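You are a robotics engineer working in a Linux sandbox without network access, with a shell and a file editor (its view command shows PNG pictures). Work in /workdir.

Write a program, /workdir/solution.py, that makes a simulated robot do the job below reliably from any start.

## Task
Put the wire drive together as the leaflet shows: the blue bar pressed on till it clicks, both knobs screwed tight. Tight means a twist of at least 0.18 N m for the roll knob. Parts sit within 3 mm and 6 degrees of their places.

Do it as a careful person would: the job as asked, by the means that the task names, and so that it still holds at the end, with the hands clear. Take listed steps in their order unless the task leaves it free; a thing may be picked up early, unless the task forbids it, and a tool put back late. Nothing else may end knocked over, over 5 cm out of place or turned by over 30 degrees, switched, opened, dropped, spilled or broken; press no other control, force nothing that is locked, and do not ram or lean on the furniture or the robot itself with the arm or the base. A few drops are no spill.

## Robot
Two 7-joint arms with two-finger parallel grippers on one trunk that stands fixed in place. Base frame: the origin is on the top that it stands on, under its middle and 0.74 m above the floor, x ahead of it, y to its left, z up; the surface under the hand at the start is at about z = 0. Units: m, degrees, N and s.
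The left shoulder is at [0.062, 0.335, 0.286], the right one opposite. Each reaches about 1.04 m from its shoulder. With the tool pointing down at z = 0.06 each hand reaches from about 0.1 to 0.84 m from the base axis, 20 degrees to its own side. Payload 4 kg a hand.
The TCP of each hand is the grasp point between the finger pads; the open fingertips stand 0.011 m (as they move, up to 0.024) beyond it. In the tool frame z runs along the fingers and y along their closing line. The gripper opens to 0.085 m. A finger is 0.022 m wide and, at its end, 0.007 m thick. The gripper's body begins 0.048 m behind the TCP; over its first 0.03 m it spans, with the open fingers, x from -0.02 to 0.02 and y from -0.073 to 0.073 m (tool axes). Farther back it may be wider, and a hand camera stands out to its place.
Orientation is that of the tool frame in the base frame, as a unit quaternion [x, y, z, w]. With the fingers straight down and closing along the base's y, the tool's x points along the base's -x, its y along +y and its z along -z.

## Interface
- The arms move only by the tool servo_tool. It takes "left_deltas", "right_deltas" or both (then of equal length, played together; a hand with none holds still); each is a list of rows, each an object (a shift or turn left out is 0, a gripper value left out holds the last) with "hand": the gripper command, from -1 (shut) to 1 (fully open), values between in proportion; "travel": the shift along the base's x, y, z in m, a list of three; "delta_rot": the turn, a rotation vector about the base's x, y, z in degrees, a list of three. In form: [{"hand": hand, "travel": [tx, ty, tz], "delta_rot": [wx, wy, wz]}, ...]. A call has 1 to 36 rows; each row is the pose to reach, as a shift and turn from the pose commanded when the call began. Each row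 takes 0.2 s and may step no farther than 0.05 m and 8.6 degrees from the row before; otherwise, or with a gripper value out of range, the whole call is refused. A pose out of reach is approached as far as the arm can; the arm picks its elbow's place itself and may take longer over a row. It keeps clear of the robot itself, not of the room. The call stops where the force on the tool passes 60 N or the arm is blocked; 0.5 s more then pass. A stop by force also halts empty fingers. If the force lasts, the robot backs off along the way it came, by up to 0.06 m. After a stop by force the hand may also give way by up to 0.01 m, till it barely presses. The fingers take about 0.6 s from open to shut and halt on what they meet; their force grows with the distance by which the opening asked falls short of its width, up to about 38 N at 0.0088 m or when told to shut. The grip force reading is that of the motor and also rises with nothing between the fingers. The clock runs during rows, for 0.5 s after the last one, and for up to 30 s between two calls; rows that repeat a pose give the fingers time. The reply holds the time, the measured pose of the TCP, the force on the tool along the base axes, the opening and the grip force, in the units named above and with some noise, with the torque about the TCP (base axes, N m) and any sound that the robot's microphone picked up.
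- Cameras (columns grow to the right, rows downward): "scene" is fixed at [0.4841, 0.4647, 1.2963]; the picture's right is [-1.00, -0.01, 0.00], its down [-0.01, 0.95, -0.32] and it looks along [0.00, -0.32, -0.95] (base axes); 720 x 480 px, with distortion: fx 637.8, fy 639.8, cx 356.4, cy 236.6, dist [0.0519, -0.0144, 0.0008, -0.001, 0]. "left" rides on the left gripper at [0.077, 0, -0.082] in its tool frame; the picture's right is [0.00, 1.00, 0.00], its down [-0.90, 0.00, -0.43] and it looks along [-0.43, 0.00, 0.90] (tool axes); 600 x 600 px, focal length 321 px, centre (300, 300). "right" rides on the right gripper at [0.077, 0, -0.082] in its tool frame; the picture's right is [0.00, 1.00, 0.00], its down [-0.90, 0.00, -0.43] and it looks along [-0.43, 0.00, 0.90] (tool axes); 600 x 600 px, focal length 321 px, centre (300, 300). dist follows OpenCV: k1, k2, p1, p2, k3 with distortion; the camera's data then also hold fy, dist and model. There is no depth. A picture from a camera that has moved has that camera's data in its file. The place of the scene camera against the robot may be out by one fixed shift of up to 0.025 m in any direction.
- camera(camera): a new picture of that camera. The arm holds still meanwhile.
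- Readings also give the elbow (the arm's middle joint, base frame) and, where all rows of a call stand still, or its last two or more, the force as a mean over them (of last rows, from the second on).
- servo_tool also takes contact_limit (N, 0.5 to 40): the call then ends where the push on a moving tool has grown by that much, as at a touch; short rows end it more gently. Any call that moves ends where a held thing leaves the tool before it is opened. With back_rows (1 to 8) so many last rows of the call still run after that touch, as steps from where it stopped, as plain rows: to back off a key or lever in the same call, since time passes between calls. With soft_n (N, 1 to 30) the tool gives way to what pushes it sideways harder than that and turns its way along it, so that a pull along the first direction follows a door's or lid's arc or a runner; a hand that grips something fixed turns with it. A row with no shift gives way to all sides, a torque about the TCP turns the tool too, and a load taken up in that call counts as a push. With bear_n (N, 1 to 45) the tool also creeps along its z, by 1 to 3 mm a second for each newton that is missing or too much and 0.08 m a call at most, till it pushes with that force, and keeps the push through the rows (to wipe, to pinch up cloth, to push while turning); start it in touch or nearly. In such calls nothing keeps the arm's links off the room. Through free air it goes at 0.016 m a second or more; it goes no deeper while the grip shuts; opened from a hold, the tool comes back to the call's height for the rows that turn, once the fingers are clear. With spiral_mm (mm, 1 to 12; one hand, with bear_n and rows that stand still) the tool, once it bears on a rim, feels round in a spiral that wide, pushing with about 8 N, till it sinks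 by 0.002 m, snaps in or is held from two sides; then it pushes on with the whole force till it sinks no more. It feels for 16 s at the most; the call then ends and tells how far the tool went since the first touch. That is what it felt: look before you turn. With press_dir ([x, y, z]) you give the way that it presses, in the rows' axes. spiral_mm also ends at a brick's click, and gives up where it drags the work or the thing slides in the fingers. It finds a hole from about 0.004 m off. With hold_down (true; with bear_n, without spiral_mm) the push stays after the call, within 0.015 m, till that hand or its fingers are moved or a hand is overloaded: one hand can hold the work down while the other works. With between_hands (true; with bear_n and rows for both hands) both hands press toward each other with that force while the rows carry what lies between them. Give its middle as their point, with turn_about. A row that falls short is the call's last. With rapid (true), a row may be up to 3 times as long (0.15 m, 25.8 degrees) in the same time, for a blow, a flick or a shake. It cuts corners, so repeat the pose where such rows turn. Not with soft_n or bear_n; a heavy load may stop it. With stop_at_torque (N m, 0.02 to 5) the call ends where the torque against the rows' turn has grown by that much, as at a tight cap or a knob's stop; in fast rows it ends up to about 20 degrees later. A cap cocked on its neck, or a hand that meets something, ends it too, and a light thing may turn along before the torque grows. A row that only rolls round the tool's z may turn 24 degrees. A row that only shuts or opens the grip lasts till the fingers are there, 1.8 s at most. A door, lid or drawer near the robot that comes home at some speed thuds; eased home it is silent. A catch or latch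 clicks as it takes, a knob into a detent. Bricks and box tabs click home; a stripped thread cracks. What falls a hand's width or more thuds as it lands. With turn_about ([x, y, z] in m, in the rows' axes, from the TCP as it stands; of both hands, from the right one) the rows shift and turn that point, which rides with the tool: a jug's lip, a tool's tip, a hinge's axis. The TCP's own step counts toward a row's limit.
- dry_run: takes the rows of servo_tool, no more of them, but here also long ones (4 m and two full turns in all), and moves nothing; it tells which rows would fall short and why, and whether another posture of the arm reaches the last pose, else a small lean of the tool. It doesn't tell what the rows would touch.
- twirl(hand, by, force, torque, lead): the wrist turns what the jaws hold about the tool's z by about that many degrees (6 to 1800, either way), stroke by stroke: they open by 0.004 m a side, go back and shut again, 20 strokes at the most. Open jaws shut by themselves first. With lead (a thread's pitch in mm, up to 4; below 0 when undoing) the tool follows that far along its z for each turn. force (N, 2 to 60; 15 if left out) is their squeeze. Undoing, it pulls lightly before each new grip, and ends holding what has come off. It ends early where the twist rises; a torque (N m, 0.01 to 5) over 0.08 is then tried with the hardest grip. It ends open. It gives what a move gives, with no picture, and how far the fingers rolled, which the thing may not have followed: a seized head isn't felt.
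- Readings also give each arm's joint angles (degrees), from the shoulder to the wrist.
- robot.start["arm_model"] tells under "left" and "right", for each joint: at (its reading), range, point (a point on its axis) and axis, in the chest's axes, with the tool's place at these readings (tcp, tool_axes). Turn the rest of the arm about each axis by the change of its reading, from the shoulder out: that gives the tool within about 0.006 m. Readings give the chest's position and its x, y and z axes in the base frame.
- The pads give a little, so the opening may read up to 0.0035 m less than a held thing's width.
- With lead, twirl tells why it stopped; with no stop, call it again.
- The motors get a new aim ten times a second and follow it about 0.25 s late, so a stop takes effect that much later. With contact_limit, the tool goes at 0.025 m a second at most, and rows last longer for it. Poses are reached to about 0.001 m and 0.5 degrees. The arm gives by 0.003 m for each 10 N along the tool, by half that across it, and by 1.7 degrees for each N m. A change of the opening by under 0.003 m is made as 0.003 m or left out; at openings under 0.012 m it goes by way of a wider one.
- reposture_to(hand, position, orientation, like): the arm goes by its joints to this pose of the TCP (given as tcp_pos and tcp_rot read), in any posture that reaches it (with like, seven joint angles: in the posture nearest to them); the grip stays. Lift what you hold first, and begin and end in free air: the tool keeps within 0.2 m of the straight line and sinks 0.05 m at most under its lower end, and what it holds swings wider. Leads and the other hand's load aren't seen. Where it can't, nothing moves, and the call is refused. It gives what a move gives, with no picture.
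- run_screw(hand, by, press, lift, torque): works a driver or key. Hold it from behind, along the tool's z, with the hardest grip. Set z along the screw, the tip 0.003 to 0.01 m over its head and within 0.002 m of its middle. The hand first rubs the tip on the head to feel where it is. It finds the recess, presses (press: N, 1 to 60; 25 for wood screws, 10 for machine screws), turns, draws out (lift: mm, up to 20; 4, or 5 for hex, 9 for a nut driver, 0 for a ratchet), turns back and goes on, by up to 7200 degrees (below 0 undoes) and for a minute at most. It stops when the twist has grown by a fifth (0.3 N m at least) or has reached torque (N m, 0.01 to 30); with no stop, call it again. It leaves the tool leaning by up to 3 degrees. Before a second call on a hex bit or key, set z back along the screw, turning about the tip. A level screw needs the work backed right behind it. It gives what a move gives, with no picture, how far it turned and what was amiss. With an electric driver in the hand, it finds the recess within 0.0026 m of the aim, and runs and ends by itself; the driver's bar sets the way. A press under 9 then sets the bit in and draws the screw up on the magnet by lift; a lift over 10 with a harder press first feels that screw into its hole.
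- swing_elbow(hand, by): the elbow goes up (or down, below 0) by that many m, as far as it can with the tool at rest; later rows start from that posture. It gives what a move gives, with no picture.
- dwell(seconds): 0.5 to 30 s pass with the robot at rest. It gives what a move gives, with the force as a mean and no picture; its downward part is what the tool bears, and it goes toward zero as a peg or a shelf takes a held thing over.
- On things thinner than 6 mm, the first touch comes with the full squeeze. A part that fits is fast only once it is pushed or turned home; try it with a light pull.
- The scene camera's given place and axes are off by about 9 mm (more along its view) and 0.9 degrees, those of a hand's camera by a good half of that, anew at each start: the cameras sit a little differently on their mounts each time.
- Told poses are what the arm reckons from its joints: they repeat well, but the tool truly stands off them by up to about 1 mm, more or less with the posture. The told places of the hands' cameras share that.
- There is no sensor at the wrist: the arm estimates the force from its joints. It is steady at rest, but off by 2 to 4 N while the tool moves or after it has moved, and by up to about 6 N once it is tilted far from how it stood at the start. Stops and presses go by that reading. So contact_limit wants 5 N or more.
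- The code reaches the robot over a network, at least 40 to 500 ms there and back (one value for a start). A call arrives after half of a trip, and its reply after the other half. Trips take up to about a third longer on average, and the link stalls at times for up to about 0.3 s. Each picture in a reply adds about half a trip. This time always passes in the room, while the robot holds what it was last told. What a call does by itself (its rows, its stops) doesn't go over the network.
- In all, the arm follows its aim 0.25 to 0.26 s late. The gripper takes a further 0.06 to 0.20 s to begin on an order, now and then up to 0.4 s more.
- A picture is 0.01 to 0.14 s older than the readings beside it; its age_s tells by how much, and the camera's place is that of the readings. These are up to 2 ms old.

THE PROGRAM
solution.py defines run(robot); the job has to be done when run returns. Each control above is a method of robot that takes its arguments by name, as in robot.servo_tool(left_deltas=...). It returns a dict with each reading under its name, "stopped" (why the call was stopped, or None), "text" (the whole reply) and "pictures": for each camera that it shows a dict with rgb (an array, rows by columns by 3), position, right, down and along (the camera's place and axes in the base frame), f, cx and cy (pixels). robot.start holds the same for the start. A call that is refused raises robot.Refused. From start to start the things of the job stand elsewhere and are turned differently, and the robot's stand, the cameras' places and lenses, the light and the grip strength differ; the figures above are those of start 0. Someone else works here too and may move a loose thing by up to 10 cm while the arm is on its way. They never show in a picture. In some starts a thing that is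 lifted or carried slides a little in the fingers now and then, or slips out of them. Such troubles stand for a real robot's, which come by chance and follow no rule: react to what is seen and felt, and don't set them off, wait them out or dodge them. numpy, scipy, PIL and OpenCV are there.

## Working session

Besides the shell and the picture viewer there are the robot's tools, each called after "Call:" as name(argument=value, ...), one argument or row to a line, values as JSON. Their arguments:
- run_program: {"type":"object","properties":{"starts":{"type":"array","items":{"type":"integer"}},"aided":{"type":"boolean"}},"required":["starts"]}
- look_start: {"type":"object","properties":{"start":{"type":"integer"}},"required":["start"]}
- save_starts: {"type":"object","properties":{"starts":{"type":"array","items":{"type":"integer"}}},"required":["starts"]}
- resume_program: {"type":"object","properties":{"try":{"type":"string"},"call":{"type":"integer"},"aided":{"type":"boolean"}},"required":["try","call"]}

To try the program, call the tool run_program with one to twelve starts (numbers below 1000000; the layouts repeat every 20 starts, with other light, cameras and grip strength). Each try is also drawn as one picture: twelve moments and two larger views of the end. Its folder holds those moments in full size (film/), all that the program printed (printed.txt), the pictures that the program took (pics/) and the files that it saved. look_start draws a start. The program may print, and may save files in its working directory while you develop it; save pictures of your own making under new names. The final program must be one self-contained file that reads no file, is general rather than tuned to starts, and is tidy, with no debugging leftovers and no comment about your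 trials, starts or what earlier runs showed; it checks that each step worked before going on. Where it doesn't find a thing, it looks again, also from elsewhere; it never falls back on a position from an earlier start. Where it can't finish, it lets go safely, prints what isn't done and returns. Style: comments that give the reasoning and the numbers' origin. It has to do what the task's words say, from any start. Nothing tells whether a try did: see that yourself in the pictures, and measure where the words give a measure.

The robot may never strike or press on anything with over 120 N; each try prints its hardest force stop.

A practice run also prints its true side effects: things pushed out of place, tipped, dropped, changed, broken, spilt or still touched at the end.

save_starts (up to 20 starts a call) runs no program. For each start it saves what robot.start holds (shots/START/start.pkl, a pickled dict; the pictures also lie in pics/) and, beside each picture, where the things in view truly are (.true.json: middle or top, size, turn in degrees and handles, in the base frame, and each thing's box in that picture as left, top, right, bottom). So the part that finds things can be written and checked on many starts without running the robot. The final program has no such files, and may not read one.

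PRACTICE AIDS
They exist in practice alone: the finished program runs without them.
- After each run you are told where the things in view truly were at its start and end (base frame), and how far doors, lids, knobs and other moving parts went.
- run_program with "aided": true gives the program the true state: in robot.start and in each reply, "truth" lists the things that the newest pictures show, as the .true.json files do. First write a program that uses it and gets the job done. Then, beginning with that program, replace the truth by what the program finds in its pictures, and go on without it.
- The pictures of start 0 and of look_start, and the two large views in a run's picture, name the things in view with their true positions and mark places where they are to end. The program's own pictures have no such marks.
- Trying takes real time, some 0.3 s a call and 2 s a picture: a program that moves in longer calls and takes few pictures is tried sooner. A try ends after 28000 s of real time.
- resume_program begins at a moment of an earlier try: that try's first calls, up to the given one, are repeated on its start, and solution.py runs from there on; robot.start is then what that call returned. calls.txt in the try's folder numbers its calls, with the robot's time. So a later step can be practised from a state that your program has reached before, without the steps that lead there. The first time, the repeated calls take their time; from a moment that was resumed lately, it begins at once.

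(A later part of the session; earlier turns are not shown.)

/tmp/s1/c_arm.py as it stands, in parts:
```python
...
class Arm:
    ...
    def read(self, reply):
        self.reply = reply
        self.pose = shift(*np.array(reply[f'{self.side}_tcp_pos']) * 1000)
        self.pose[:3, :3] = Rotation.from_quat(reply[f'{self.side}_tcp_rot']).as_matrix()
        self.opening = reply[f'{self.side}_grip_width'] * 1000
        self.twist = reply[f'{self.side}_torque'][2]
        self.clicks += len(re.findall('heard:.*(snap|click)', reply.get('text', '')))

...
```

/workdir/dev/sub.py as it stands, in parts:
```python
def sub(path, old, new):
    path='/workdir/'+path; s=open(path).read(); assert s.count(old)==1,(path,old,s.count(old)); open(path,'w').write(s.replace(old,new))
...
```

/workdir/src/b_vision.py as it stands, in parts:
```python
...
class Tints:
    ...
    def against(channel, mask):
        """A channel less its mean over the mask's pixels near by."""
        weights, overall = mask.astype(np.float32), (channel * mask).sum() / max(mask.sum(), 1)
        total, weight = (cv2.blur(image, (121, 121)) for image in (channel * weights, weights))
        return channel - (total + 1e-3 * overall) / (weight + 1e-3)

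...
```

```bash
cd /workdir; cat src/e_job.py
```

```text
# ---------------------------------------------------------------------------- the job

PITCH = 1.25   # of the studs' M8 thread
KNOB_WIDTH = KNOB.pinches[0].width
TIGHT = 0.18   # N m, as the task asks


class Job:
    def __init__(self, robot):
        self.arms = [Arm(robot, side) for side in ('left', 'right')]
        self.arm, self.bench, self.planner, self.load = self.arms[0], None, None, None
        self.bare = []  # close pictures of the housing before anything was put on it
        self.vain_searches = 0

    def do(self):
        self.set_up()
        for kind in KINDS:
            if kind is BAR:
                # The guide stands in a shallow socket, and cannot be got at once the bar is on.
                guide = self.bench.fitted.pop(0)
                self.install(GUIDE, guide.pose, self.height_over(GUIDE, guide.pose))
            for seat in kind.seats:
                self.install(kind, self.bench.housing @ seat)

    def wanted(self, kind):
        """How many parts of a kind are still to be fitted."""
        return len(kind.seats) - sum(part.kind is kind for part in (self.bench.fitted if self.bench else []))

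    # -- getting to know the table

    def set_up(self):
        """Find the leaflet and the housing, choose the working hand, and calibrate its camera."""
        views, leaflet, length = self.survey()
        self.arm, spare = sorted(self.arms, key=lambda arm: apply(inv(leaflet), arm.shoulder)[1])
        # The spare hand swings out round its shoulder, which leaves its wrist's roll as it is.
        swing = turn(z=20 * spare.outward - spare.heading(spare.pose))
        spare.move(shift(*spare.shoulder) @ swing @ shift(*-spare.shoulder) @ spare.pose, step=45)
        for guess in find_housing(views, leaflet_solids(leaflet, length)):
            self.bench = Bench(guess, leaflet, length)
            self.planner = Planner(self.arm, self.bench)
            # Errors of the camera's seat show between views from different sides and heights.
            close_ups, sightings = [], []
            for view in self.circle(apply(guess, 60 * UP), (220, 90, 90, 90, 90, 220)):
                sighting, borne_out = housing_in(view, guess)
                if borne_out > 0.55:
                    close_ups.append(view)
                    sightings.append(sighting)
            if len(close_ups) < 3:
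                continue
            mount, housing, supports = calibrate(close_ups, sightings)
            if np.median(supports) > 0.7:
                self.arm.mount = mount
                self.bare = [view for view in close_ups if view.tool[2, 3] < 200] or close_ups
                views = [view for view in views if view.arm is self.arm] + close_ups
                self.bench.place(housing, trace_leaflet(views, leaflet), LEAFLET_LENGTH)
                for view in views:
                    self.bench.update(view)
                return
        raise Unfinished('the housing was not found')

    def survey(self):
        """Pictures from both hands, and the leaflet's pose and length."""
        views = []
        for arm in self.arms:
            # At this height the fingers pass 100 mm over the leaflet.
            arm.move(shift(*arm.pose[:2, 3], 390) @ DOWN, step=45)
            arm.grip(FULLY_OPEN)
        for stops in ([(580, 170), (440, 170), (300, 170)], [(360, 240), (500, 130), (230, 130)]):
            for arm in self.arms:
                for x, y in stops:
                    arm.move(shift(x, y * arm.outward, 390) @ DOWN, step=45)
                    views.append(arm.look())
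            leaflet = find_leaflet(views)
            if leaflet:
                return views, *leaflet
        raise Unfinished('the leaflet was not found, so the arm cannot keep clear of it')

    def circle(self, point, distances):
        """Pictures of a point from these heights over it, from sides as different as can be."""
        views = []
        for distance in distances:
            tools = self.planner.vantages(point, distance, (0,))
            tools.sort(key=lambda tool: -round(min(
                [90] + [angle_between(tool[:3, 0], view.tool[:3, 0]) for view in views
                        if apart(tool, view.tool) < 20]) / 30))
            if any(self.travel(tool) for tool in tools[:3]):
                views.append(self.arm.look())
        return views

    # -- moving about

    def travel(self, goal, *onward):
        """Go to a pose by a clear route from which the arm can go onward; tells whether there was one."""
        for route in itertools.islice(self.planner.routes(goal, self.load), 6):
            if self.arm.can_follow(going_on(route, onward)):
                if not self.arm.follow(route, 30 if self.load else 45):
                    self.check_load()
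                    raise Setback('the arm was stopped on its way')
                return True
        return False

    def go(self, goal):
        if not self.travel(goal):
            raise Setback('there is no clear way')

    def rise(self, distance):
        self.arm.move(shift(z=distance) @ self.arm.pose, step=15)

    def look_at(self, point, distance, part=None):
        """The loose parts in a new picture of a place; none if it cannot be looked at."""
        tools = self.planner.vantages(point, distance)
        if part:
            tools.sort(key=lambda tool: -round(5 * self.planner.sight(tool, part)))
        if any(self.travel(tool) for tool in tools[:3]):
            return self.bench.update(self.arm.look())
        return []

    # -- taking a part

    def known(self, kind):
        return [part for part in self.bench.loose if part.kind is kind]

    def search_housing(self, kind):
        """Unless all loose parts of a kind have been seen well, look for one that fell on the housing."""
        if sum(part.trust > 0.6 for part in self.known(kind)) >= self.wanted(kind):
            return
        self.arm.grip(FULLY_OPEN)
        pairs = [(before, self.arm.look()) for before in self.bare if self.travel(before.tool)]
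        for _, view in pairs:
            self.bench.update(view)
        part = pairs and perched_part(pairs, kind, self.bench.housing, self.bench.solids(), self.bench.fixtures())
        if part:
            self.bench.loose.append(part)

    def find(self, kind, seat, holds):
        """The part of that kind to take next; searches the table if none is known."""
        places = [np.array([x, y, 0.0]) for x in range(100, 1000, 200) for y in range(-400, 500, 200)]
        while not self.known(kind):
            if not places:
                self.vain_searches += 1
                raise (Setback if self.vain_searches < 3 else Unfinished)(f'no {kind.name} was found')
            places.sort(key=lambda place: norm(place - self.arm.pose[:3, 3]) + 2 * norm(place - seat[:3, 3]))
            self.look_at(places.pop(0), 200)
        known = sorted(self.known(kind), key=lambda part: (not part.is_perched, apart(part.pose, seat)))
        return next((part for part in known[:-1] if part.is_perched or self.planner.grasp(part, holds)), known[-1])

    def confirm(self, part, seen):
        """The part as a close picture has just shown it; someone may have moved it."""
        if part in self.bench.loose:
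            self.bench.loose.remove(part)
        same = [new for new in seen if new.kind is part.kind and apart(new.pose, part.pose) < 120]
        if not same:
            self.planner.failed.append(self.arm.pose)
            raise Setback(f'the {part.kind.name} is not where it was')
        return min(same, key=lambda new: apart(new.pose, part.pose))

    def approach(self, part, holds):
        """Bring the open hand over a part, and plan the grasp anew on what it sees on the way."""
        is_confirmed = part.is_perched  # such a part has just been seen from all sides
        for _ in range(6):
            grasp = self.planner.grasp(part, holds)
            stand_off = grasp and grasp.tool @ shift(z=-STAND_OFF)
            is_in_view = grasp and not part.is_perched and self.planner.sight(stand_off, part) > 0.8
            if not is_confirmed and not is_in_view:
                part, is_confirmed = self.confirm(part, self.look_at(part.pose[:3, 3], 90, part)), True
                continue
            if grasp is None:
                break
            self.arm.grip(grasp.width + grasp.gap)
            left = inv(self.arm.pose) @ stand_off
            if is_confirmed and norm(left[:3, 3]) < 15 and norm(turn_of(left)) < 25:
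                return part, grasp
            if not self.travel(stand_off, grasp.tool):
                self.planner.failed.append(grasp.tool)
            elif is_in_view:
                part, is_confirmed = self.confirm(part, self.bench.update(self.arm.look())), True
            else:
                return part, grasp
        raise Setback(f'no way to take the {part.kind.name} was found')

    def take(self, part, grasp):
        """Close the fingers on a part, measure how it sits in them, and lift it off the table."""
        kind = part.kind
        self.arm.move(grasp.tool @ shift(z=-55), grasp.tool, step=5, contact_limit=10)
        # The arm gives by 3 mm for 10 N, so falling short tells of a lighter touch, too.
        arrived = not self.arm.reply['stopped'] and apart(self.arm.pose, grasp.tool) < 2.2
        self.bench.loose.remove(part)
        if arrived:
            self.arm.grip(0)
        if not arrived or not self.grips(grasp.width):
            self.arm.grip(grasp.width + grasp.gap)
            self.arm.move(grasp.tool @ shift(z=-STAND_OFF), step=15)
            self.planner.failed.append(grasp.tool)
            raise Setback(f'the fingers missed the {kind.name}')
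        # The pads centre the part and may turn it, but one on the table still stands on it.
        view = self.arm.look()
        centred = view.tool @ shift(y=-(inv(view.tool) @ part.pose)[1, 3]) @ inv(view.tool) @ part.pose
        if part.is_perched:
            pose, borne_out = fit_pose([view], kind, centred, (2, 1, 1, 1, 4, 1), axes=view.tool)
        else:
            spread = (2, 2, 0.2, 0, 0, 4 if part.is_upright() else 0.5)
            pose, borne_out = fit_pose([view], kind, squared_up(view, kind, centred), spread)
        self.load = Load(kind, inv(view.tool) @ pose, self.arm.opening, borne_out)

    def grips(self, width):
        """The pads give, so the opening may read up to 3.5 mm less than the part is wide."""
        return -4 < self.arm.opening - width < 2

    def check_load(self):
        if self.load and (not self.grips(self.load.width) or 'left the' in str(self.arm.reply['stopped'])):
            name, self.load = self.load.kind.name, None
            raise Setback(f'the {name} slipped out')

    def measure_load(self):
        """Check that the part is still in the fingers, and find how far it has slid there."""
        self.check_load()
        kind, view = self.load.kind, self.arm.look()
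        others = [solid for part in self.bench.fitted for solid in part.solids()]
        expected = view.tool @ self.load.pose
        pose, borne_out = fit_pose([view], kind, expected, (1, 0.5, 0.3, 0.5, 1, 1), others, view.tool)
        if borne_out < 0.85 * self.load.support:
            # Between flat pads a part can only slide along them and turn about their closing line.
            pivot = view.tool @ shift(*self.load.pose[:3, 3])
            slid = best_pose([view], kind, [pivot @ shift(x, 0, z) @ turn(y=pitch) @ inv(pivot) @ expected
                                            for pitch in range(-16, 17, 4) for x in range(-6, 7)
                                            for z in range(-8, 9)], others)
            pose, borne_out = max((pose, borne_out + 0.05),
                                  fit_pose([view], kind, slid, (2, 0.5, 2, 0.5, 4, 1), others, view.tool),
                                  key=lambda fit: fit[1])
        if borne_out < 0.5 * self.load.support:
            raise Setback(f'the {kind.name} sits awry in the fingers')
        self.load = self.load._replace(pose=inv(view.tool) @ pose)

    def let_go(self, gap):
        self.arm.grip(self.load.width + gap)
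        self.load = None

    def set_down(self, holds=None):
        """Put the load on a free spot of the table."""
        places = itertools.chain(*(itertools.islice(self.planner.resting_places(self.load, wish), 6)
                                   for wish in (holds, None)))
        for tool in places:
            if self.travel(shift(z=45) @ tool, tool, tool @ shift(z=-STAND_OFF)):
                break
        else:
            raise Setback(f'there is no place for the {self.load.kind.name}')
        self.check_load()
        self.arm.move(shift(z=-1) @ tool, step=3, contact_limit=6)
        self.check_load()
        self.bench.loose.append(released(self.load, tool))
        self.let_go(PICK_GAP)
        self.arm.move(self.arm.pose @ shift(z=-STAND_OFF), step=15)
        self.bench.update(self.arm.look())

    # -- putting a part in its place

    def home(self, seat, near):
        """The tool's pose that has the load on its seat, by the least turn from a given pose."""
        period, twist = self.load.kind.period, yaw_of(inv(seat) @ near @ self.load.pose)
        return seat @ turn(z=period * round(twist / period) if period else twist) @ inv(self.load.pose)

    def insert(self, seat, home):
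        """Carry the load over its seat and lower it; if it catches, feel for the way in."""
        kind = self.load.kind
        # It hovers so high that it clears the pins even if it has slid down in the fingers.
        hover = shift(z=PIN_TOP + 12 - (seat[2, 3] - kind.height / 2))
        self.go(hover @ self.home(seat, home))
        for attempt in range(3):
            self.measure_load()
            home = self.home(seat, home)
            if lean_of(home) > 12 or clearance(home, self.load.width, NARROW_GAP, self.bench.obstacles()) < 0.3:
                raise Setback(f'the {kind.name} has slid too far in the fingers')
            self.arm.move(shift(z=-3) @ hover @ home, shift(z=kind.entry + 3) @ home, step=3, contact_limit=8)
            self.check_load()
            self.arm.move(shift(z=kind.drop) @ home, step=2, contact_limit=8)
            # Once it is half way in it is caught, and finds the rest better without the fingers.
            caught = home[2, 3] + max((kind.entry + kind.drop) / 2, kind.drop + 2)
            if attempt and self.arm.pose[2, 3] > caught:
                self.arm.bear(8, spiral_mm=3)
            self.check_load()
            if self.arm.pose[2, 3] < caught:
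                return
            self.arm.move(hover @ home, step=8)
        raise Setback(f'the {kind.name} does not go into its place')

    def bring(self, kind, seat):
        """Fetch a part, by way of better spots if need be, to its seat; tells whether it needs no more."""
        for _ in range(6):
            holds = self.planner.holds(kind, seat)
            part, grasp = self.approach(self.find(kind, seat, holds), holds)
            self.take(part, grasp)
            if grasp.home is None:
                self.set_down(holds)
                continue
            self.insert(seat, grasp.home)
            if kind is KNOB:
                self.load = None
                return self.run_down(seat)
            self.let_go(NARROW_GAP)
            self.rise(50)
            return kind is not BAR
        raise Setback(f'the {kind.name} could not be stood within reach')

    def upright_tool(self, point):
        """The tool pointing down at a point, in its present yaw."""
        return pose_of(np.r_[point, 0, 0, self.arm.stance()[5]])

    def height_over(self, kind, seat):
        """How far over its seat the part stands; None if it is not there or sits awry.

        One picture cannot tell a millimetre of height from the part's play, so three are taken.
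        """
        views = self.circle(seat[:3, 3], [70] * 3)
        if not views:
            raise Setback(f'the place of the {kind.name} cannot be looked at')
        others = [solid for part in self.bench.fitted for solid in part.solids()]
        others += placed(HOUSING.solids, self.bench.housing, -0.5)
        pose = best_pose(views, kind, [shift(z=z) @ seat for z in np.arange(-1, kind.entry + 3, 0.5)], others)
        pose, borne_out = fit_pose(views, kind, pose, (0.7, 0.7, 3, 2, 2, 3), others)
        off = inv(seat) @ pose
        if borne_out < 0.68 or norm(off[:2, 3]) > 2 or angle_between(off[:3, 2], UP) > 5:
            return None
        return off[2, 3]

    def press(self, kind, seat, height):
        """Press a part's top with the fingertips, the bar ever harder; tells whether it clicked."""
        opening = 14 if kind in (DRIVE, PRESSURE) else 0  # astride the stud or pin
        self.arm.grip(opening)
        tool = self.upright_tool(seat[:3, 3] + (kind.height / 2 + fingertip(opening)) * UP)
        self.go(shift(z=height + 12) @ tool)
        clicks = self.arm.clicks
        self.arm.move(tool, step=2, contact_limit=6)
        for force in (30, 38, 45) if kind is BAR else (10,):  # push fits take up to 30 N
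            if self.arm.clicks == clicks:
                self.arm.bear(force)
        self.arm.move(shift(z=40) @ tool, step=15)
        return self.arm.clicks > clicks

    def screw(self, seat, height):
        """Take hold of a knob that stands on its stud, and run it down; tells whether it is tight."""
        self.arm.grip(KNOB_WIDTH + PICK_GAP)
        tool = self.upright_tool(seat[:3, 3] + (height + KNOB.tips + fingertip(KNOB_WIDTH)) * UP)
        self.go(shift(z=25) @ tool)
        if not self.arm.move(tool, step=4, contact_limit=8):
            raise Setback('the fingers met something beside the knob')
        return self.run_down(seat)

    def run_down(self, seat):
        """Twirl the knob till the twist rises, then tighten it; tells whether it is tight."""
        home = seat[2, 3] + KNOB.tips + fingertip(KNOB_WIDTH)
        tight = False
        for _ in range(5):  # a call ends after a minute, some 2.5 of the 6 turns
            # The fingertips circle over the bar, so they follow no more than a turn past home.
            turns = (self.arm.pose[2, 3] - home) / PITCH + 1
            if turns < 0.3:
                break
            self.arm.twirl(by=float(min(360 * turns, 1800)), force=15, torque=0.25, lead=PITCH)
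            if self.arm.reply['stopped']:
                tight = 'twist' in self.arm.reply['stopped'] and self.tighten(np.r_[seat[:2, 3], home + 0.5])
                break
        self.rise(50)
        return tight

    def tighten(self, point):
        """Turn the knob on with the hardest grip till the pads slip on it; tells whether it is tight.

        They slip at about 0.3 N m, which does the thread no harm. One reading of the torque is
        good to 0.1 N m only, so many are averaged, and set against those with open fingers.
        """
        def twists(count):
            readings = []
            for _ in range(count):
                self.arm.move(self.arm.pose @ turn(z=6), stop_at_torque=0.7)
                readings.append(self.arm.twist)
            return readings

        start = np.r_[point, 0, 0, self.arm.heading(self.arm.pose) + 180 + 75]
        self.arm.follow([self.arm.stance(), np.r_[point + 3 * UP, start[3:]], start], 3)
        idle = twists(9)
        self.arm.grip(0)
        gripping = twists(15)[3:]
        self.arm.grip(KNOB_WIDTH + PICK_GAP)
        return np.mean(gripping) - np.mean(idle) > TIGHT

    def install(self, kind, seat, height=None):
        """Bring one part to its seat and fasten it, going on each time from what pictures show."""
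        fast, presses, trouble = kind not in (BAR, KNOB), 0, 'it does not stay in its place'
        for attempt in itertools.count():
            if fast and height is not None and height < 1.5:
                self.bench.fitted.append(Part(kind, seat))
                return
            if attempt == 14:
                raise Unfinished(f'the {kind.name} could not be fitted: {trouble}')
            try:
                if height is None or presses == 2:  # what two presses do not seat is taken off again
                    if attempt or not self.known(kind):
                        self.search_housing(kind)
                    presses = 0
                    fast = self.bring(kind, seat)
                elif kind is KNOB:
                    fast = self.screw(seat, max(height, 0))
                else:
                    presses += 1
                    fast = self.press(kind, seat, height) or fast
                height = self.height_over(kind, seat)
            except Setback as setback:
                height, trouble = self.recover(kind, seat), setback

    def recover(self, kind, seat):
        """Get clear, put down what is held, and see where things are; returns the part's height over its seat."""
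        where = self.arm.pose[:3, 3] * [1, 1, 0]
        with contextlib.suppress(Setback):
            if self.arm.pose[2, 3] < 130 and norm(where[:2] - self.bench.housing[:2, 3]) < 80:
                self.rise(50)
            if self.load:
                self.set_down()
            elif norm(where[:2] - seat[:2, 3]) < 40:
                return self.height_over(kind, seat)
            else:
                self.look_at(where, 150)
        return None

    def withdraw(self):
        """Put down whatever is still held, at worst right where it is, and lift the hand clear."""
        with contextlib.suppress(Setback):
            if self.load:
                self.set_down()
        with contextlib.suppress(Setback):
            if self.load:
                self.arm.move(shift(z=-self.arm.pose[2, 3]) @ self.arm.pose, step=4, contact_limit=6)
                self.let_go(PICK_GAP)
            if self.planner:
                self.travel(self.upright_tool(np.r_[self.arm.pose[:2, 3], 250]))


def run(robot):
    job = Job(robot)
    try:
        job.do()
    except (Unfinished, Setback) as reason:
        print(f'Stopped: {reason}. Not done:', ', '.join(kind.name for kind in KINDS if job.wanted(kind)))
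    job.withdraw()
```

```bash
cd /workdir; cat dev/tail.py; cat dev/t_set.py dev/both.sh dev/sub.py dev/t_tight.py; cat dev/rv.py
```

```text
# ============================================================================ DEV ONLY
import pickle, functools, time, traceback, zlib
np.set_printoptions(precision=1, suppress=True, linewidth=220)
TRACE, TAPE, DEPTH = [], [], [0]
DEV = dict(DEVFLAGS)


def show(x):
    if isinstance(x, np.ndarray) and x.shape == (4, 4):
        if x[2, 2] < -0.3:
            return f'T{stance_of(x)}'
        return f'P{np.r_[x[:3, 3], turn_of(x)]}'
    if isinstance(x, Part): return f'<{x.kind.name} {show(x.pose)} d{x.trust:.1f}>'
    if isinstance(x, Kind): return x.name
    if isinstance(x, Grasp): return f'G({show(x.tool)} w{x.width:.0f}+{x.gap:.0f} {"stage" if x.home is None else "direct"})'
    if isinstance(x, Load): return f'L({x.pose[:3, 3].round(2).tolist()} {turn_of(x.pose @ DOWN)} w{x.width:.1f} s{x.support:.2f})'
    if isinstance(x, (list, tuple)):
        return '[' + ', '.join(show(y) for y in x) + ']' if len(x) < 10 else f'[{len(x)}]'
    if isinstance(x, float): return f'{x:.2f}'
    if isinstance(x, (View, Arm, Bench, Job)): return ''
    return str(x)


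def note(*a):
    TRACE.append(f'{len(TAPE):3d} ' + '  ' * DEPTH[0] + ' '.join(map(str, a)))


def traced(owner, name, after=None, quiet=False):
    f = getattr(owner, name) if owner else globals()[name]
    @functools.wraps(f)
    def g(*a, **k):
        if not quiet: note(name, *[show(x) for x in a if not (isinstance(x, list) and x and isinstance(x[0], tuple))], k or '')
        DEPTH[0] += 1; t0 = time.process_time()
        try:
            r = f(*a, **k)
        except Exception as e:
            if not getattr(e, 'noted', 0): note('!!', type(e).__name__, e); e.noted = 1
            raise
        finally:
            DEPTH[0] -= 1
        dt = time.process_time() - t0
        extra = after(a[0]) if after else ''
        if r is not None or extra: note(' ' + (name if quiet else '') + '->', show(r), extra, f'({dt:.0f}s cpu)' if dt > 3 else '')
        return r
    setattr(owner, name, g) if owner else globals().__setitem__(name, g)


def arm_state(a):
    r = a.reply
    return f"t{r['time_s']:.0f} {show(a.pose)} q7 {r[a.side + '_joint angles'][6]:.0f} w{a.opening:.1f} F{r[a.side + '_wrist_force']} Tz{r[a.side + '_torque'][2]} " + ' '.join(
        l[:110] for l in r['text'].split('\n') if not l.startswith(('left', 'right', 'chest', 'time_s')))


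for n in 'install search_housing find approach look_at set_down insert press screw recover'.split():
    if hasattr(Job, n): traced(Job, n)
for n in 'take measure_load'.split(): traced(Job, n, lambda j: show(j.load))
for n in 'height_over tighten'.split(): traced(Job, n, lambda j: '.', quiet=True)
for n in 'follow bear twirl'.split(): traced(Arm, n, arm_state, quiet=True)
traced(Arm, 'grip', lambda a: f'{a.opening:.1f}', quiet=True)
traced(Planner, 'grasp', lambda p: '.', quiet=True); traced(None, 'perched_part', lambda v: '.', quiet=True)
traced(Bench, 'update', quiet=True)
for n in 'find_leaflet trace_leaflet find_housing housing_in calibrate'.split(): traced(None, n, quiet=True)
_fit = fit_pose
def fit_pose(*a, **k):
    r = _fit(*a, **k)
    import sys
    if sys._getframe(1).f_code.co_name in ('take', 'measure_load', 'height_over'):
        d = inv(a[2]) @ r[0]
        note('fit', show(r[0]), 'moved', (r[0] - a[2])[:3, 3].round(2).tolist(), turn_of(d), f's{r[1]:.2f}')
    return r


class Recorder:
    def __init__(s, robot): s.robot, s.start, s.Refused = robot, robot.start, robot.Refused
    def __getattr__(s, name):
        def call(**k):
            r = getattr(s.robot, name)(**k)
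            TAPE.append((name, k, {**r, 'pictures': {c: {**p, 'rgb': None} for c, p in r.get('pictures', {}).items()}}))
            if name == 'dry_run' and 'every row' not in r['text']: note('dry', r['text'][:200])
            if name == 'camera': note('pic')
            return r
        return call


if DEV.get('noscrew'):
    Job.run_down = lambda s, seat: (s.arm.twirl(by=240, force=15, torque=0.25, lead=PITCH), s.rise(50), True)[2]
    _h = Job.height_over
    Job.height_over = lambda s, k, seat: (lambda h: 0.0 if k is KNOB and h is not None else h)(_h(s, k, seat))
if DEV.get('drop'):
    # test harness: lose the load somewhere on the way, once for each part of these kinds
    _follow, _dropped, _rng = Arm.follow, set(), np.random.default_rng(DEV.get('seed', 0) + int(time.time()))
    def follow(s, stances, step, **o):
        job = JOB[0]
        if job.load and step == 30 and sum(map(job.wanted, KINDS)) not in _dropped and job.load.kind.name[0] in DEV['drop'] and stances[-1][2] > 100:
            _dropped.add(sum(map(job.wanted, KINDS))); poses = between(stances, step)
            lo, hi = DEV.get('where', (0.15, 0.7)); far = np.array([norm(p[:2, 3] - stances[0][:2]) for p in poses]); k = int(np.argmax(far >= far[-1] * _rng.uniform(lo, hi))) + 1
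            rows = s.rows(poses[:k][:32] + [poses[min(k, len(poses) - 1)]])
            rows[s.side + '_deltas'][-2]['hand'] = rows[s.side + '_deltas'][-1]['hand'] = 0.2
            s.read(s.robot.servo_tool(**rows)); s.grip(0); note('DROPPED', show(s.pose))
            return False
        return _follow(s, stances, step, **o)
    Arm.follow = follow
if DEV.get('litter'):
    # test harness: drop one chosen part over the housing until it stays there, picture it, and stop
    _follow2, _rng2, _n = Arm.follow, np.random.default_rng(int(time.time() * 1000)), [0]
    _step = int(_rng2.choice(DEV['litter']))
    def follow2(s, stances, step, **o):
        job = JOB[0]
        if job.load and step == 30 and sum(map(job.wanted, KINDS)) <= 8 - _step and stances[-1][2] > 100 and norm(stances[-1][:2] - job.bench.housing[:2, 3]) < 70 and sum(map(job.wanted, KINDS)) not in _n:
            _n.append(sum(map(job.wanted, KINDS)))
            poses = between(stances, step); far = np.array([norm(p[:2, 3] - stances[-1][:2]) for p in poses]); k = int(np.argmax(far <= _rng2.uniform(*DEV.get('far', (8, 60))))) + 1
            if k > 30: _follow2(s, [s.stance()] + [stance_of(p, s.stance()[5]) for p in poses[:k - 20]], 29); poses = poses[k - 20:]; k = 20
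            rows = s.rows(poses[:k] + [poses[min(k, len(poses) - 1)]])
            rows[s.side + '_deltas'][-2]['hand'] = rows[s.side + '_deltas'][-1]['hand'] = 2 * (job.load.width + 9) / 85 - 1
            s.read(s.robot.servo_tool(**rows)); s.grip(0); note('DROPPED', show(s.pose))
            if DEV.get('collect'):
                kind = job.load.kind; job.load = None; job.rise(50); s.grip(85); note('COLLECT', kind.name, sum(map(job.wanted, KINDS)))
                for v in job.circle(apply(job.bench.housing, 60 * UP), (110,) * 4): job.bench.update(v)
                if len(job.known(kind)) < job.wanted(kind): raise Unfinished('collected')
                raise Setback('landed on the table')
            return False
        return _follow2(s, stances, step, **o)
    Arm.follow = follow2
JOB = []
_do = Job.do
Job.do = lambda s: (JOB.append(s), _do(s))[1]
_run = run
def run(robot):
    t0 = time.time()
    try:
        _run(Recorder(robot))
    except Exception:
        note(traceback.format_exc()); print(traceback.format_exc()[-600:])
    finally:
        if 'REPLAY' not in globals():
            open('trace.txt', 'w').write('\n'.join(TRACE) + '\n')
            pickle.dump(({**robot.start, 'pictures': {}}, TAPE, TRACE, *([(JOB[0].arm.mount, JOB[0].bench.housing, JOB[0].bench.leaflet)] if JOB and JOB[0].bench else [])), open('log.pkl', 'wb'))
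        print(f'{len(TAPE)} calls, {time.time() - t0:.0f} s;', list(dict.fromkeys(l.split('!! ')[1].replace('Setback ', '') for l in TRACE if '!! ' in l)))
# t_set.py SRC out.pkl [every] : detection on the labelled pictures
import sys
src=sys.argv[1]
code=open('/workdir/dev/rv.py').read().replace("open('/workdir/dev/lib.py').read()","open('/workdir/dev/lib.py').read().replace('/workdir/src/',src+'/')")
exec(code); cv2.setNumThreads(1)
import multiprocessing as mp
S=pickle.load(open('/workdir/dev/set.pkl','rb')); S=[s for s in S if s[0][:3]>='022'][::int(sys.argv[3]) if len(sys.argv)>3 else 1]; K={k.name:k for k in KINDS}
def one(d):
    r=Run(d); fix=r.bench().fixtures(); out={}
    for dd,n,now,ever in S:
        if dd==d:
            v=r.view(n); out[d,n]=([(p.kind.name,p.pose,p.trust) for p in spot_parts(v,Tints(v,fix),fix)],[(a,b,in_sight(v,Part(K[a],b),fix),v.detail_at(b[:3,3]),unit(v.eye-b[:3,3])[2]) for a,b in now],ever)
    return out
t0=time.time(); out={}
with mp.Pool(2) as p:
    for o in p.imap_unordered(one,sorted({s[0] for s in S})): out.update(o)
pickle.dump(out,open(sys.argv[2],'wb')); print(len(out),f'{time.time()-t0:.0f}s')
#!/bin/bash
python3 dev/t_score.py $1 miss $2; cp pics/t.png pics/t1.png; python3 dev/t_score.py $1 wrong $2 >/dev/null
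python3 - <<'P'
import cv2,numpy as np
a,b=[cv2.imread(f) for f in ('pics/t1.png','pics/t.png')]; w=max(a.shape[1],b.shape[1])
cv2.imwrite('pics/t.png',np.vstack([np.pad(x,((0,0),(0,w-x.shape[1]),(0,0))) for x in (a,b)]))
P
def sub(path, old, new):
    path='/workdir/'+path; s=open(path).read(); assert s.count(old)==1,(path,old,s.count(old)); open(path,'w').write(s.replace(old,new))
def swap(path, start, end, new):
    """replace from the line holding `start` up to (not including) `end`"""
    path='/workdir/'+path; s=open(path).read(); assert s.count(start)==1,(start,s.count(start)); i=s.index(start); j=s.index(end,i+len(start)) if end else len(s); open(path,'w').write(s[:i]+new+s[j:])
exec(open('/workdir/dev/rv.py').read())
# random resting poses close to the housing or leaflet: is there a grasp, else a sweep?
cv2.setNumThreads(1); rng=np.random.default_rng(int(sys.argv[1])); runs=[Run(d) for d in sorted(glob.glob('runs/026_*'))+glob.glob('runs/022_start20[45]')]; C=Counter(); bad=[]
for i in range(int(sys.argv[2])):
    r=runs[rng.integers(len(runs))]; b=r.bench(); done=int(rng.choice([0,0,1,2,3,4,5,5,6,7])); steps=[(k,b.housing@s) for k in KINDS for s in k.seats]
    b.fitted=[Part(*s) for s in steps[:done]]; kind,seat=steps[done]
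    class R: start=next(t[2] for t in r.tape[33::-1] if r.side+'_tcp_pos' in t[2])
    arm=Arm(R,r.side); P=Planner(arm,b); ri=rng.integers(len(kind.rests)); hs=b.solids(); bd=placed(b.board,np.eye(4),-8)
    while 1:
        p=Part(kind,b.housing@shift(*rng.uniform([-200,-330],[200,130]))@turn(z=rng.uniform(0,360))@kind.rests[ri],1); sk=apply(p.pose,kind.skin)
        a,c=room_from(hs,sk).min(),room_from(bd,sk).min()
        if min(a,c)>0 and (a<8 or c<4 and rng.random()<.3) and apply(inv(b.leaflet),p.pose[:3,3])[1]<0: break
    b.loose=[p]; t0=time.time(); g=P.grasp(p,P.holds(kind,seat)); t1=time.time(); s=None if g else next(P.sweeps(p),None)
    res='grasp' if g else 'none' if s is None else 'drag' if s.is_on_top else 'push'; C[kind.name,res]+=1
    if not g: print(os.path.basename(r.dir)[4:],done,kind.name,'rest',ri,'H',(inv(b.housing)@p.pose)[:2,3].round(),'L %.0f'%apply(inv(b.leaflet),p.pose[:3,3])[1],res,s and (stance_of(s.tool)[2:].round(),s.way[:2].round()),f'{t1-t0:.0f}+{time.time()-t1:.0f}s',flush=True); bad.append((r.dir,done,p.pose,s))
print(sorted(C.items())); pickle.dump(bad,open(f'/tmp/tight{sys.argv[1]}.pkl','wb'))
exec(open('/workdir/dev/lib.py').read())
import os,re,json
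np.set_printoptions(precision=1,suppress=True,linewidth=200)
class Run:
    def __init__(s,d):
        d=d if os.path.isdir(d) else glob.glob(f'/workdir/runs/{d}')[0]; s.dir=d
        L=pickle.load(open(d+'/log.pkl','rb')); s.start,s.tape,s.trace=L[:3]
        fs=sorted((f for f in glob.glob(d+'/pics/*.png') if not os.path.basename(f).startswith('000')),key=lambda f:int(os.path.basename(f).split('_')[0]))
        s.files={i+1:f for (i,t),f in zip([(i,t) for i,t in enumerate(s.tape) if t[0]=='camera'],fs)}
        s.arms={'left':FakeArm(),'right':FakeArm()}
        idx=[int(l[:4]) for l in s.trace if 'housing_in->' in l]; s.close=idx; s.side=s.tape[idx[0]-1][1]['camera']
        if len(L)>3: s.arms[s.side].mount,s.housing,s.leaflet=L[3]
        else:
            f=d+'/cal.pkl'
            if not os.path.exists(f):
                g=[np.array(re.findall(r'-?\d+\.?\d*',l.split('P[')[1].split(']')[0]),float) for l in s.trace if 'housing_in->' in l]
                m,H,_=calibrate([s.view(i) for i in idx],[nudge(x) for x in g])
                l=[l for l in s.trace if 'trace_leaflet->' in l][0]
                pickle.dump((m,H,nudge(np.array(re.findall(r'-?\d+\.?\d*',l.split('P[')[1].split(']')[0]),float))),open(f,'wb'))
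            s.arms[s.side].mount,s.housing,s.leaflet=pickle.load(open(f,'rb'))
    def view(s,n):
        name,k,r=s.tape[n-1]; h=k['camera']; a=s.arms[h]; a.side=h; pic=r['pictures'][h]
        r=next(t[2] for t in s.tape[n-1::-1] if h+'_tcp_pos' in t[2])
        a.pose=shift(*np.array(r[h+'_tcp_pos'])*1e3); a.pose[:3,:3]=Rotation.from_quat(r[h+'_tcp_rot']).as_matrix(); a.opening=r[h+'_grip_width']*1e3
        v=View({**pic,'rgb':cv2.imread(s.files[n])[:,:,::-1]},a); v.n=n; return v
    def bench(s): return Bench(s.housing,s.leaflet,LEAFLET_LENGTH)
def crop(v,pt,half=40,sc=4,things=(),others=()):
    return overlay(v,things,sc,(np.array(pt,float),2*half*sc),others)
```

```bash
cd /workdir; python3 - <<'E'
exec(open('dev/sub.py').read())
sub('src/b_vision.py',"(channel * mask).sum() / max(mask.sum(), 1)\n","float((channel * mask).sum() / max(mask.sum(), 1))\n")
E
rm -rf /tmp/s1; cp -r src /tmp/s1; (OMP_NUM_THREADS=1 python3 dev/t_set.py /tmp/s1 /tmp/d3.pkl 1 > /tmp/d3.log 2>&1 &) ; sleep 60; cat /tmp/d3.log; cat dev/t_score.py; cat dev/t_g.py dev/t_why.py dev/show.py dev/t_k.py; cat dev/lib.py
```

```text
exec(open('/workdir/dev/rv.py').read())
# t_score.py out.pkl [miss|wrong|extra] [min detail]
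A=pickle.load(open(sys.argv[1],'rb')); K={k.name:k for k in KINDS}; C=Counter(); L={'miss':[],'wrong':[],'extra':[]}; md=float(sys.argv[3]) if len(sys.argv)>3 else .8
def same(a,b): return a[0]==b[0] and apart(a[1],b[1])<6 and (abs(a[1][2,2]-b[1][2,2])<.4 or K[a[0]].is_roll and abs(a[1][2,2]+b[1][2,2])<.4)
for key,(P,now,ever) in sorted(A.items()):
    for t in now:
        near=[p for p in P if apart(p[1],t[1])<20]; ok=any(same(p,t) for p in near)
        if t[2]>.95 and t[3]>.5 and t[4]>.45:
            C[t[0],'far' if t[3]<.8 else 'near','ok' if ok else 'wrong' if near else 'miss']+=1
            if not near and t[3]>md: L['miss'].append((key,t[0],t[1],t[3]))
        if near and not ok and t[3]>md: L['wrong'].append((key,*near[0]))
    for p in P:
        if not any(apart(p[1],t[1])<20 for t in ever) and p[2]>0.3*md: L['extra'].append((key,*p))
for k in K: print(f'{k:14s}',*[f"{w}: {C[k,w,'ok']:4d} ok {C[k,w,'wrong']:3d} wrong {C[k,w,'miss']:3d} miss  " for w in ('near','far')])
print({k:len(v) for k,v in L.items()})
if len(sys.argv)>2:
    T=[];R={}; X=L[sys.argv[2]]; X=X[::len(X)//84+1]
    for key,name,pose,trust in X:
        r=R.setdefault(key[0],None) or Run(key[0]); R[key[0]]=r; v=r.view(key[1])
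        im=crop(v,pose[:3,3],37,2,[(K[name],pose)] if sys.argv[2]!='miss' else []); cv2.putText(im,f'{key[0][1:3]}_{key[0][9:]} {key[1]} {name[:4]} {trust:.1f}',(1,10),0,.38,(0,255,255)); T.append(im)
    mont(T,'pics/t.png',12)
exec(open('/workdir/dev/rv.py').read())
np.set_printoptions(precision=1)
# t_g.py run:n:step:x,y,z,rx,ry,rz[:perched]
for a in sys.argv[1:]:
    d,n,done,pose,*per=a.split(':'); r=Run(d); b=r.bench(); done=int(done); steps=[(k,b.housing@s) for k in KINDS for s in k.seats]
    b.fitted=[Part(*s) for s in steps[:done]]; kind,seat=steps[done]
    class R: start=next(t[2] for t in r.tape[int(n)::-1] if r.side+'_tcp_pos' in t[2])
    arm=Arm(R,r.side); P=Planner(arm,b); p=Part(kind,nudge([float(x) for x in pose.split(',')]),1,bool(per)); b.loose=[p]; t0=time.time()
    holds=P.holds(kind,seat); g=P.grasp(p,holds); print(a,kind.name,g and (stance_of(g.tool),g.width,g.gap),f'{time.time()-t0:.0f}s',flush=True)
    if g and g.home is None:
        load=Load(kind,inv(g.tool)@p.pose,g.width,0); t=next(P.resting_places(load,holds)); print('    down',stance_of(t),'part z',(t@load.pose)[:3,2].round(2),(t@load.pose)[2,3].round(1),released(load,t).is_upright())
exec(open('/workdir/dev/rv.py').read())
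np.set_printoptions(precision=1)
for a in sys.argv[1:]:
    d,n,done,pose,*per=a.split(':'); r=Run(d); b=r.bench(); done=int(done); steps=[(k,b.housing@s) for k in KINDS for s in k.seats]
    b.fitted=[Part(*s) for s in steps[:done]]; kind,seat=steps[done]
    class R: start=next(t[2] for t in r.tape[int(n)::-1] if r.side+'_tcp_pos' in t[2])
    arm=Arm(R,r.side); P=Planner(arm,b); p=Part(kind,nudge([float(x) for x in pose.split(',')]),1,bool(per)); b.loose=[p]
    print('in housing frame',(inv(b.housing)@p.pose)[:3,3],'leaflet frame',(inv(b.leaflet)@p.pose)[:3,3])
    opts=[]; P.best=lambda o,part:opts.extend(o); P.free_grasps(p,False); ob=b.obstacles(p); rows=[]
    for c,g in opts:
        rows.append((min(clearance(g.tool@shift(z=-k),g.width,5,ob,floor=-2) for k in (0,23,70)),stance_of(g.tool),g.width,arm.reaches(g.tool@shift(z=-70))))
    rows.sort(key=lambda x:-x[0]); print(len(rows)); [print('  ',*x) for x in rows[:5]]
exec(open('/workdir/dev/rv.py').read())
# show.py half sc cols run:n:x,y,z ...
T=[]; R={}; half,sc,cols=map(int,sys.argv[1:4])
for a in sys.argv[4:]:
    d,ns,pt=a.split(':'); r=R.setdefault(d,None) or Run(d); R[d]=r
    for n in map(int,ns.split(',')):
        n=min(k for k in r.files if k>=n); v=r.view(n); fix=r.bench().fixtures(); P=spot_parts(v,Tints(v,fix),fix)
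        im=crop(v,[float(x) for x in pt.split(',')],half,sc,[(p.kind,p.pose) for p in P]); cv2.putText(im,f'{d} {n}',(3,14),0,.45,(0,255,255)); T.append(im)
mont(T,'/workdir/pics/t.png',cols)
exec(open('/workdir/dev/rv.py').read())
np.set_printoptions(precision=2)
_f=fit_pose
def fit_pose(v,k,p,*a,**kw):
    r=_f(v,k,p,*a,**kw); print('   ',k.name,p[:3,3].round(1),'->',r[0][:3,3].round(1),turn_of(r[0]).round(),round(r[1],2),'shown',round(in_sight(v[0],Part(k,r[0]),fix),2)); return r
T=[]
for a in sys.argv[1:]:
    d,ns=a.split(':'); r=Run(d); fix=r.bench().fixtures()
    for n in map(int,ns.split(',')):
        v=r.view(n); print(d,n); P=spot_parts(v,Tints(v,fix),fix); print([(p.kind.name,p.pose[:3,3].round(1)) for p in P])
        T.append(overlay(v,[(p.kind,p.pose) for p in P],1))
mont(T,'pics/t.png',3)
import sys,glob,pickle,time; sys.path.insert(0,'/workdir/dev')
exec(compile(''.join(open(f).read() for f in sorted(glob.glob('/workdir/src/[a-z]_*.py'))),'/workdir/built.py','exec'))
from data import *; from mont import mont
class FakeArm:
    def __init__(s): s.mount=np.eye(4)
def views_of(L,arms=None,hand='left'):
    arms=arms if arms is not None else {}; V=[]
    for c in L:
        h=c.get('hand',hand); a=arms.setdefault(h,FakeArm()); st=c['state']; a.side=h
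        a.pose=shift(*np.array(st[h+'_tcp_pos'])*1e3); a.pose[:3,:3]=Rotation.from_quat(st[h+'_tcp_rot']).as_matrix(); a.opening=st[h+'_grip_width']*1e3
        v=View(c,a); v.tag=c.get('tag'); V.append(v)
    return V
def overlay(v,things,sc=2,crop=None,others=()):
    im=cv2.resize(v.rgb[:,:,::-1].astype(np.uint8),None,fx=sc,fy=sc,interpolation=cv2.INTER_CUBIC)
    for shape,pose,*col in things:
        _,px,_=v.expected_edges(shape,inv(v.pose)@pose,list(others))
        for u in (px+.5)*sc-.5: cv2.circle(im,tuple((u*16).astype(int).tolist()),int(6*sc),col[0] if col else (0,255,0),-1,cv2.LINE_AA,4)
    if crop is not None:
        u=v.project(crop[0][None])[0]*sc; im=cv2.getRectSubPix(im,(crop[1],crop[1]),tuple(map(float,u)))
    return im
```

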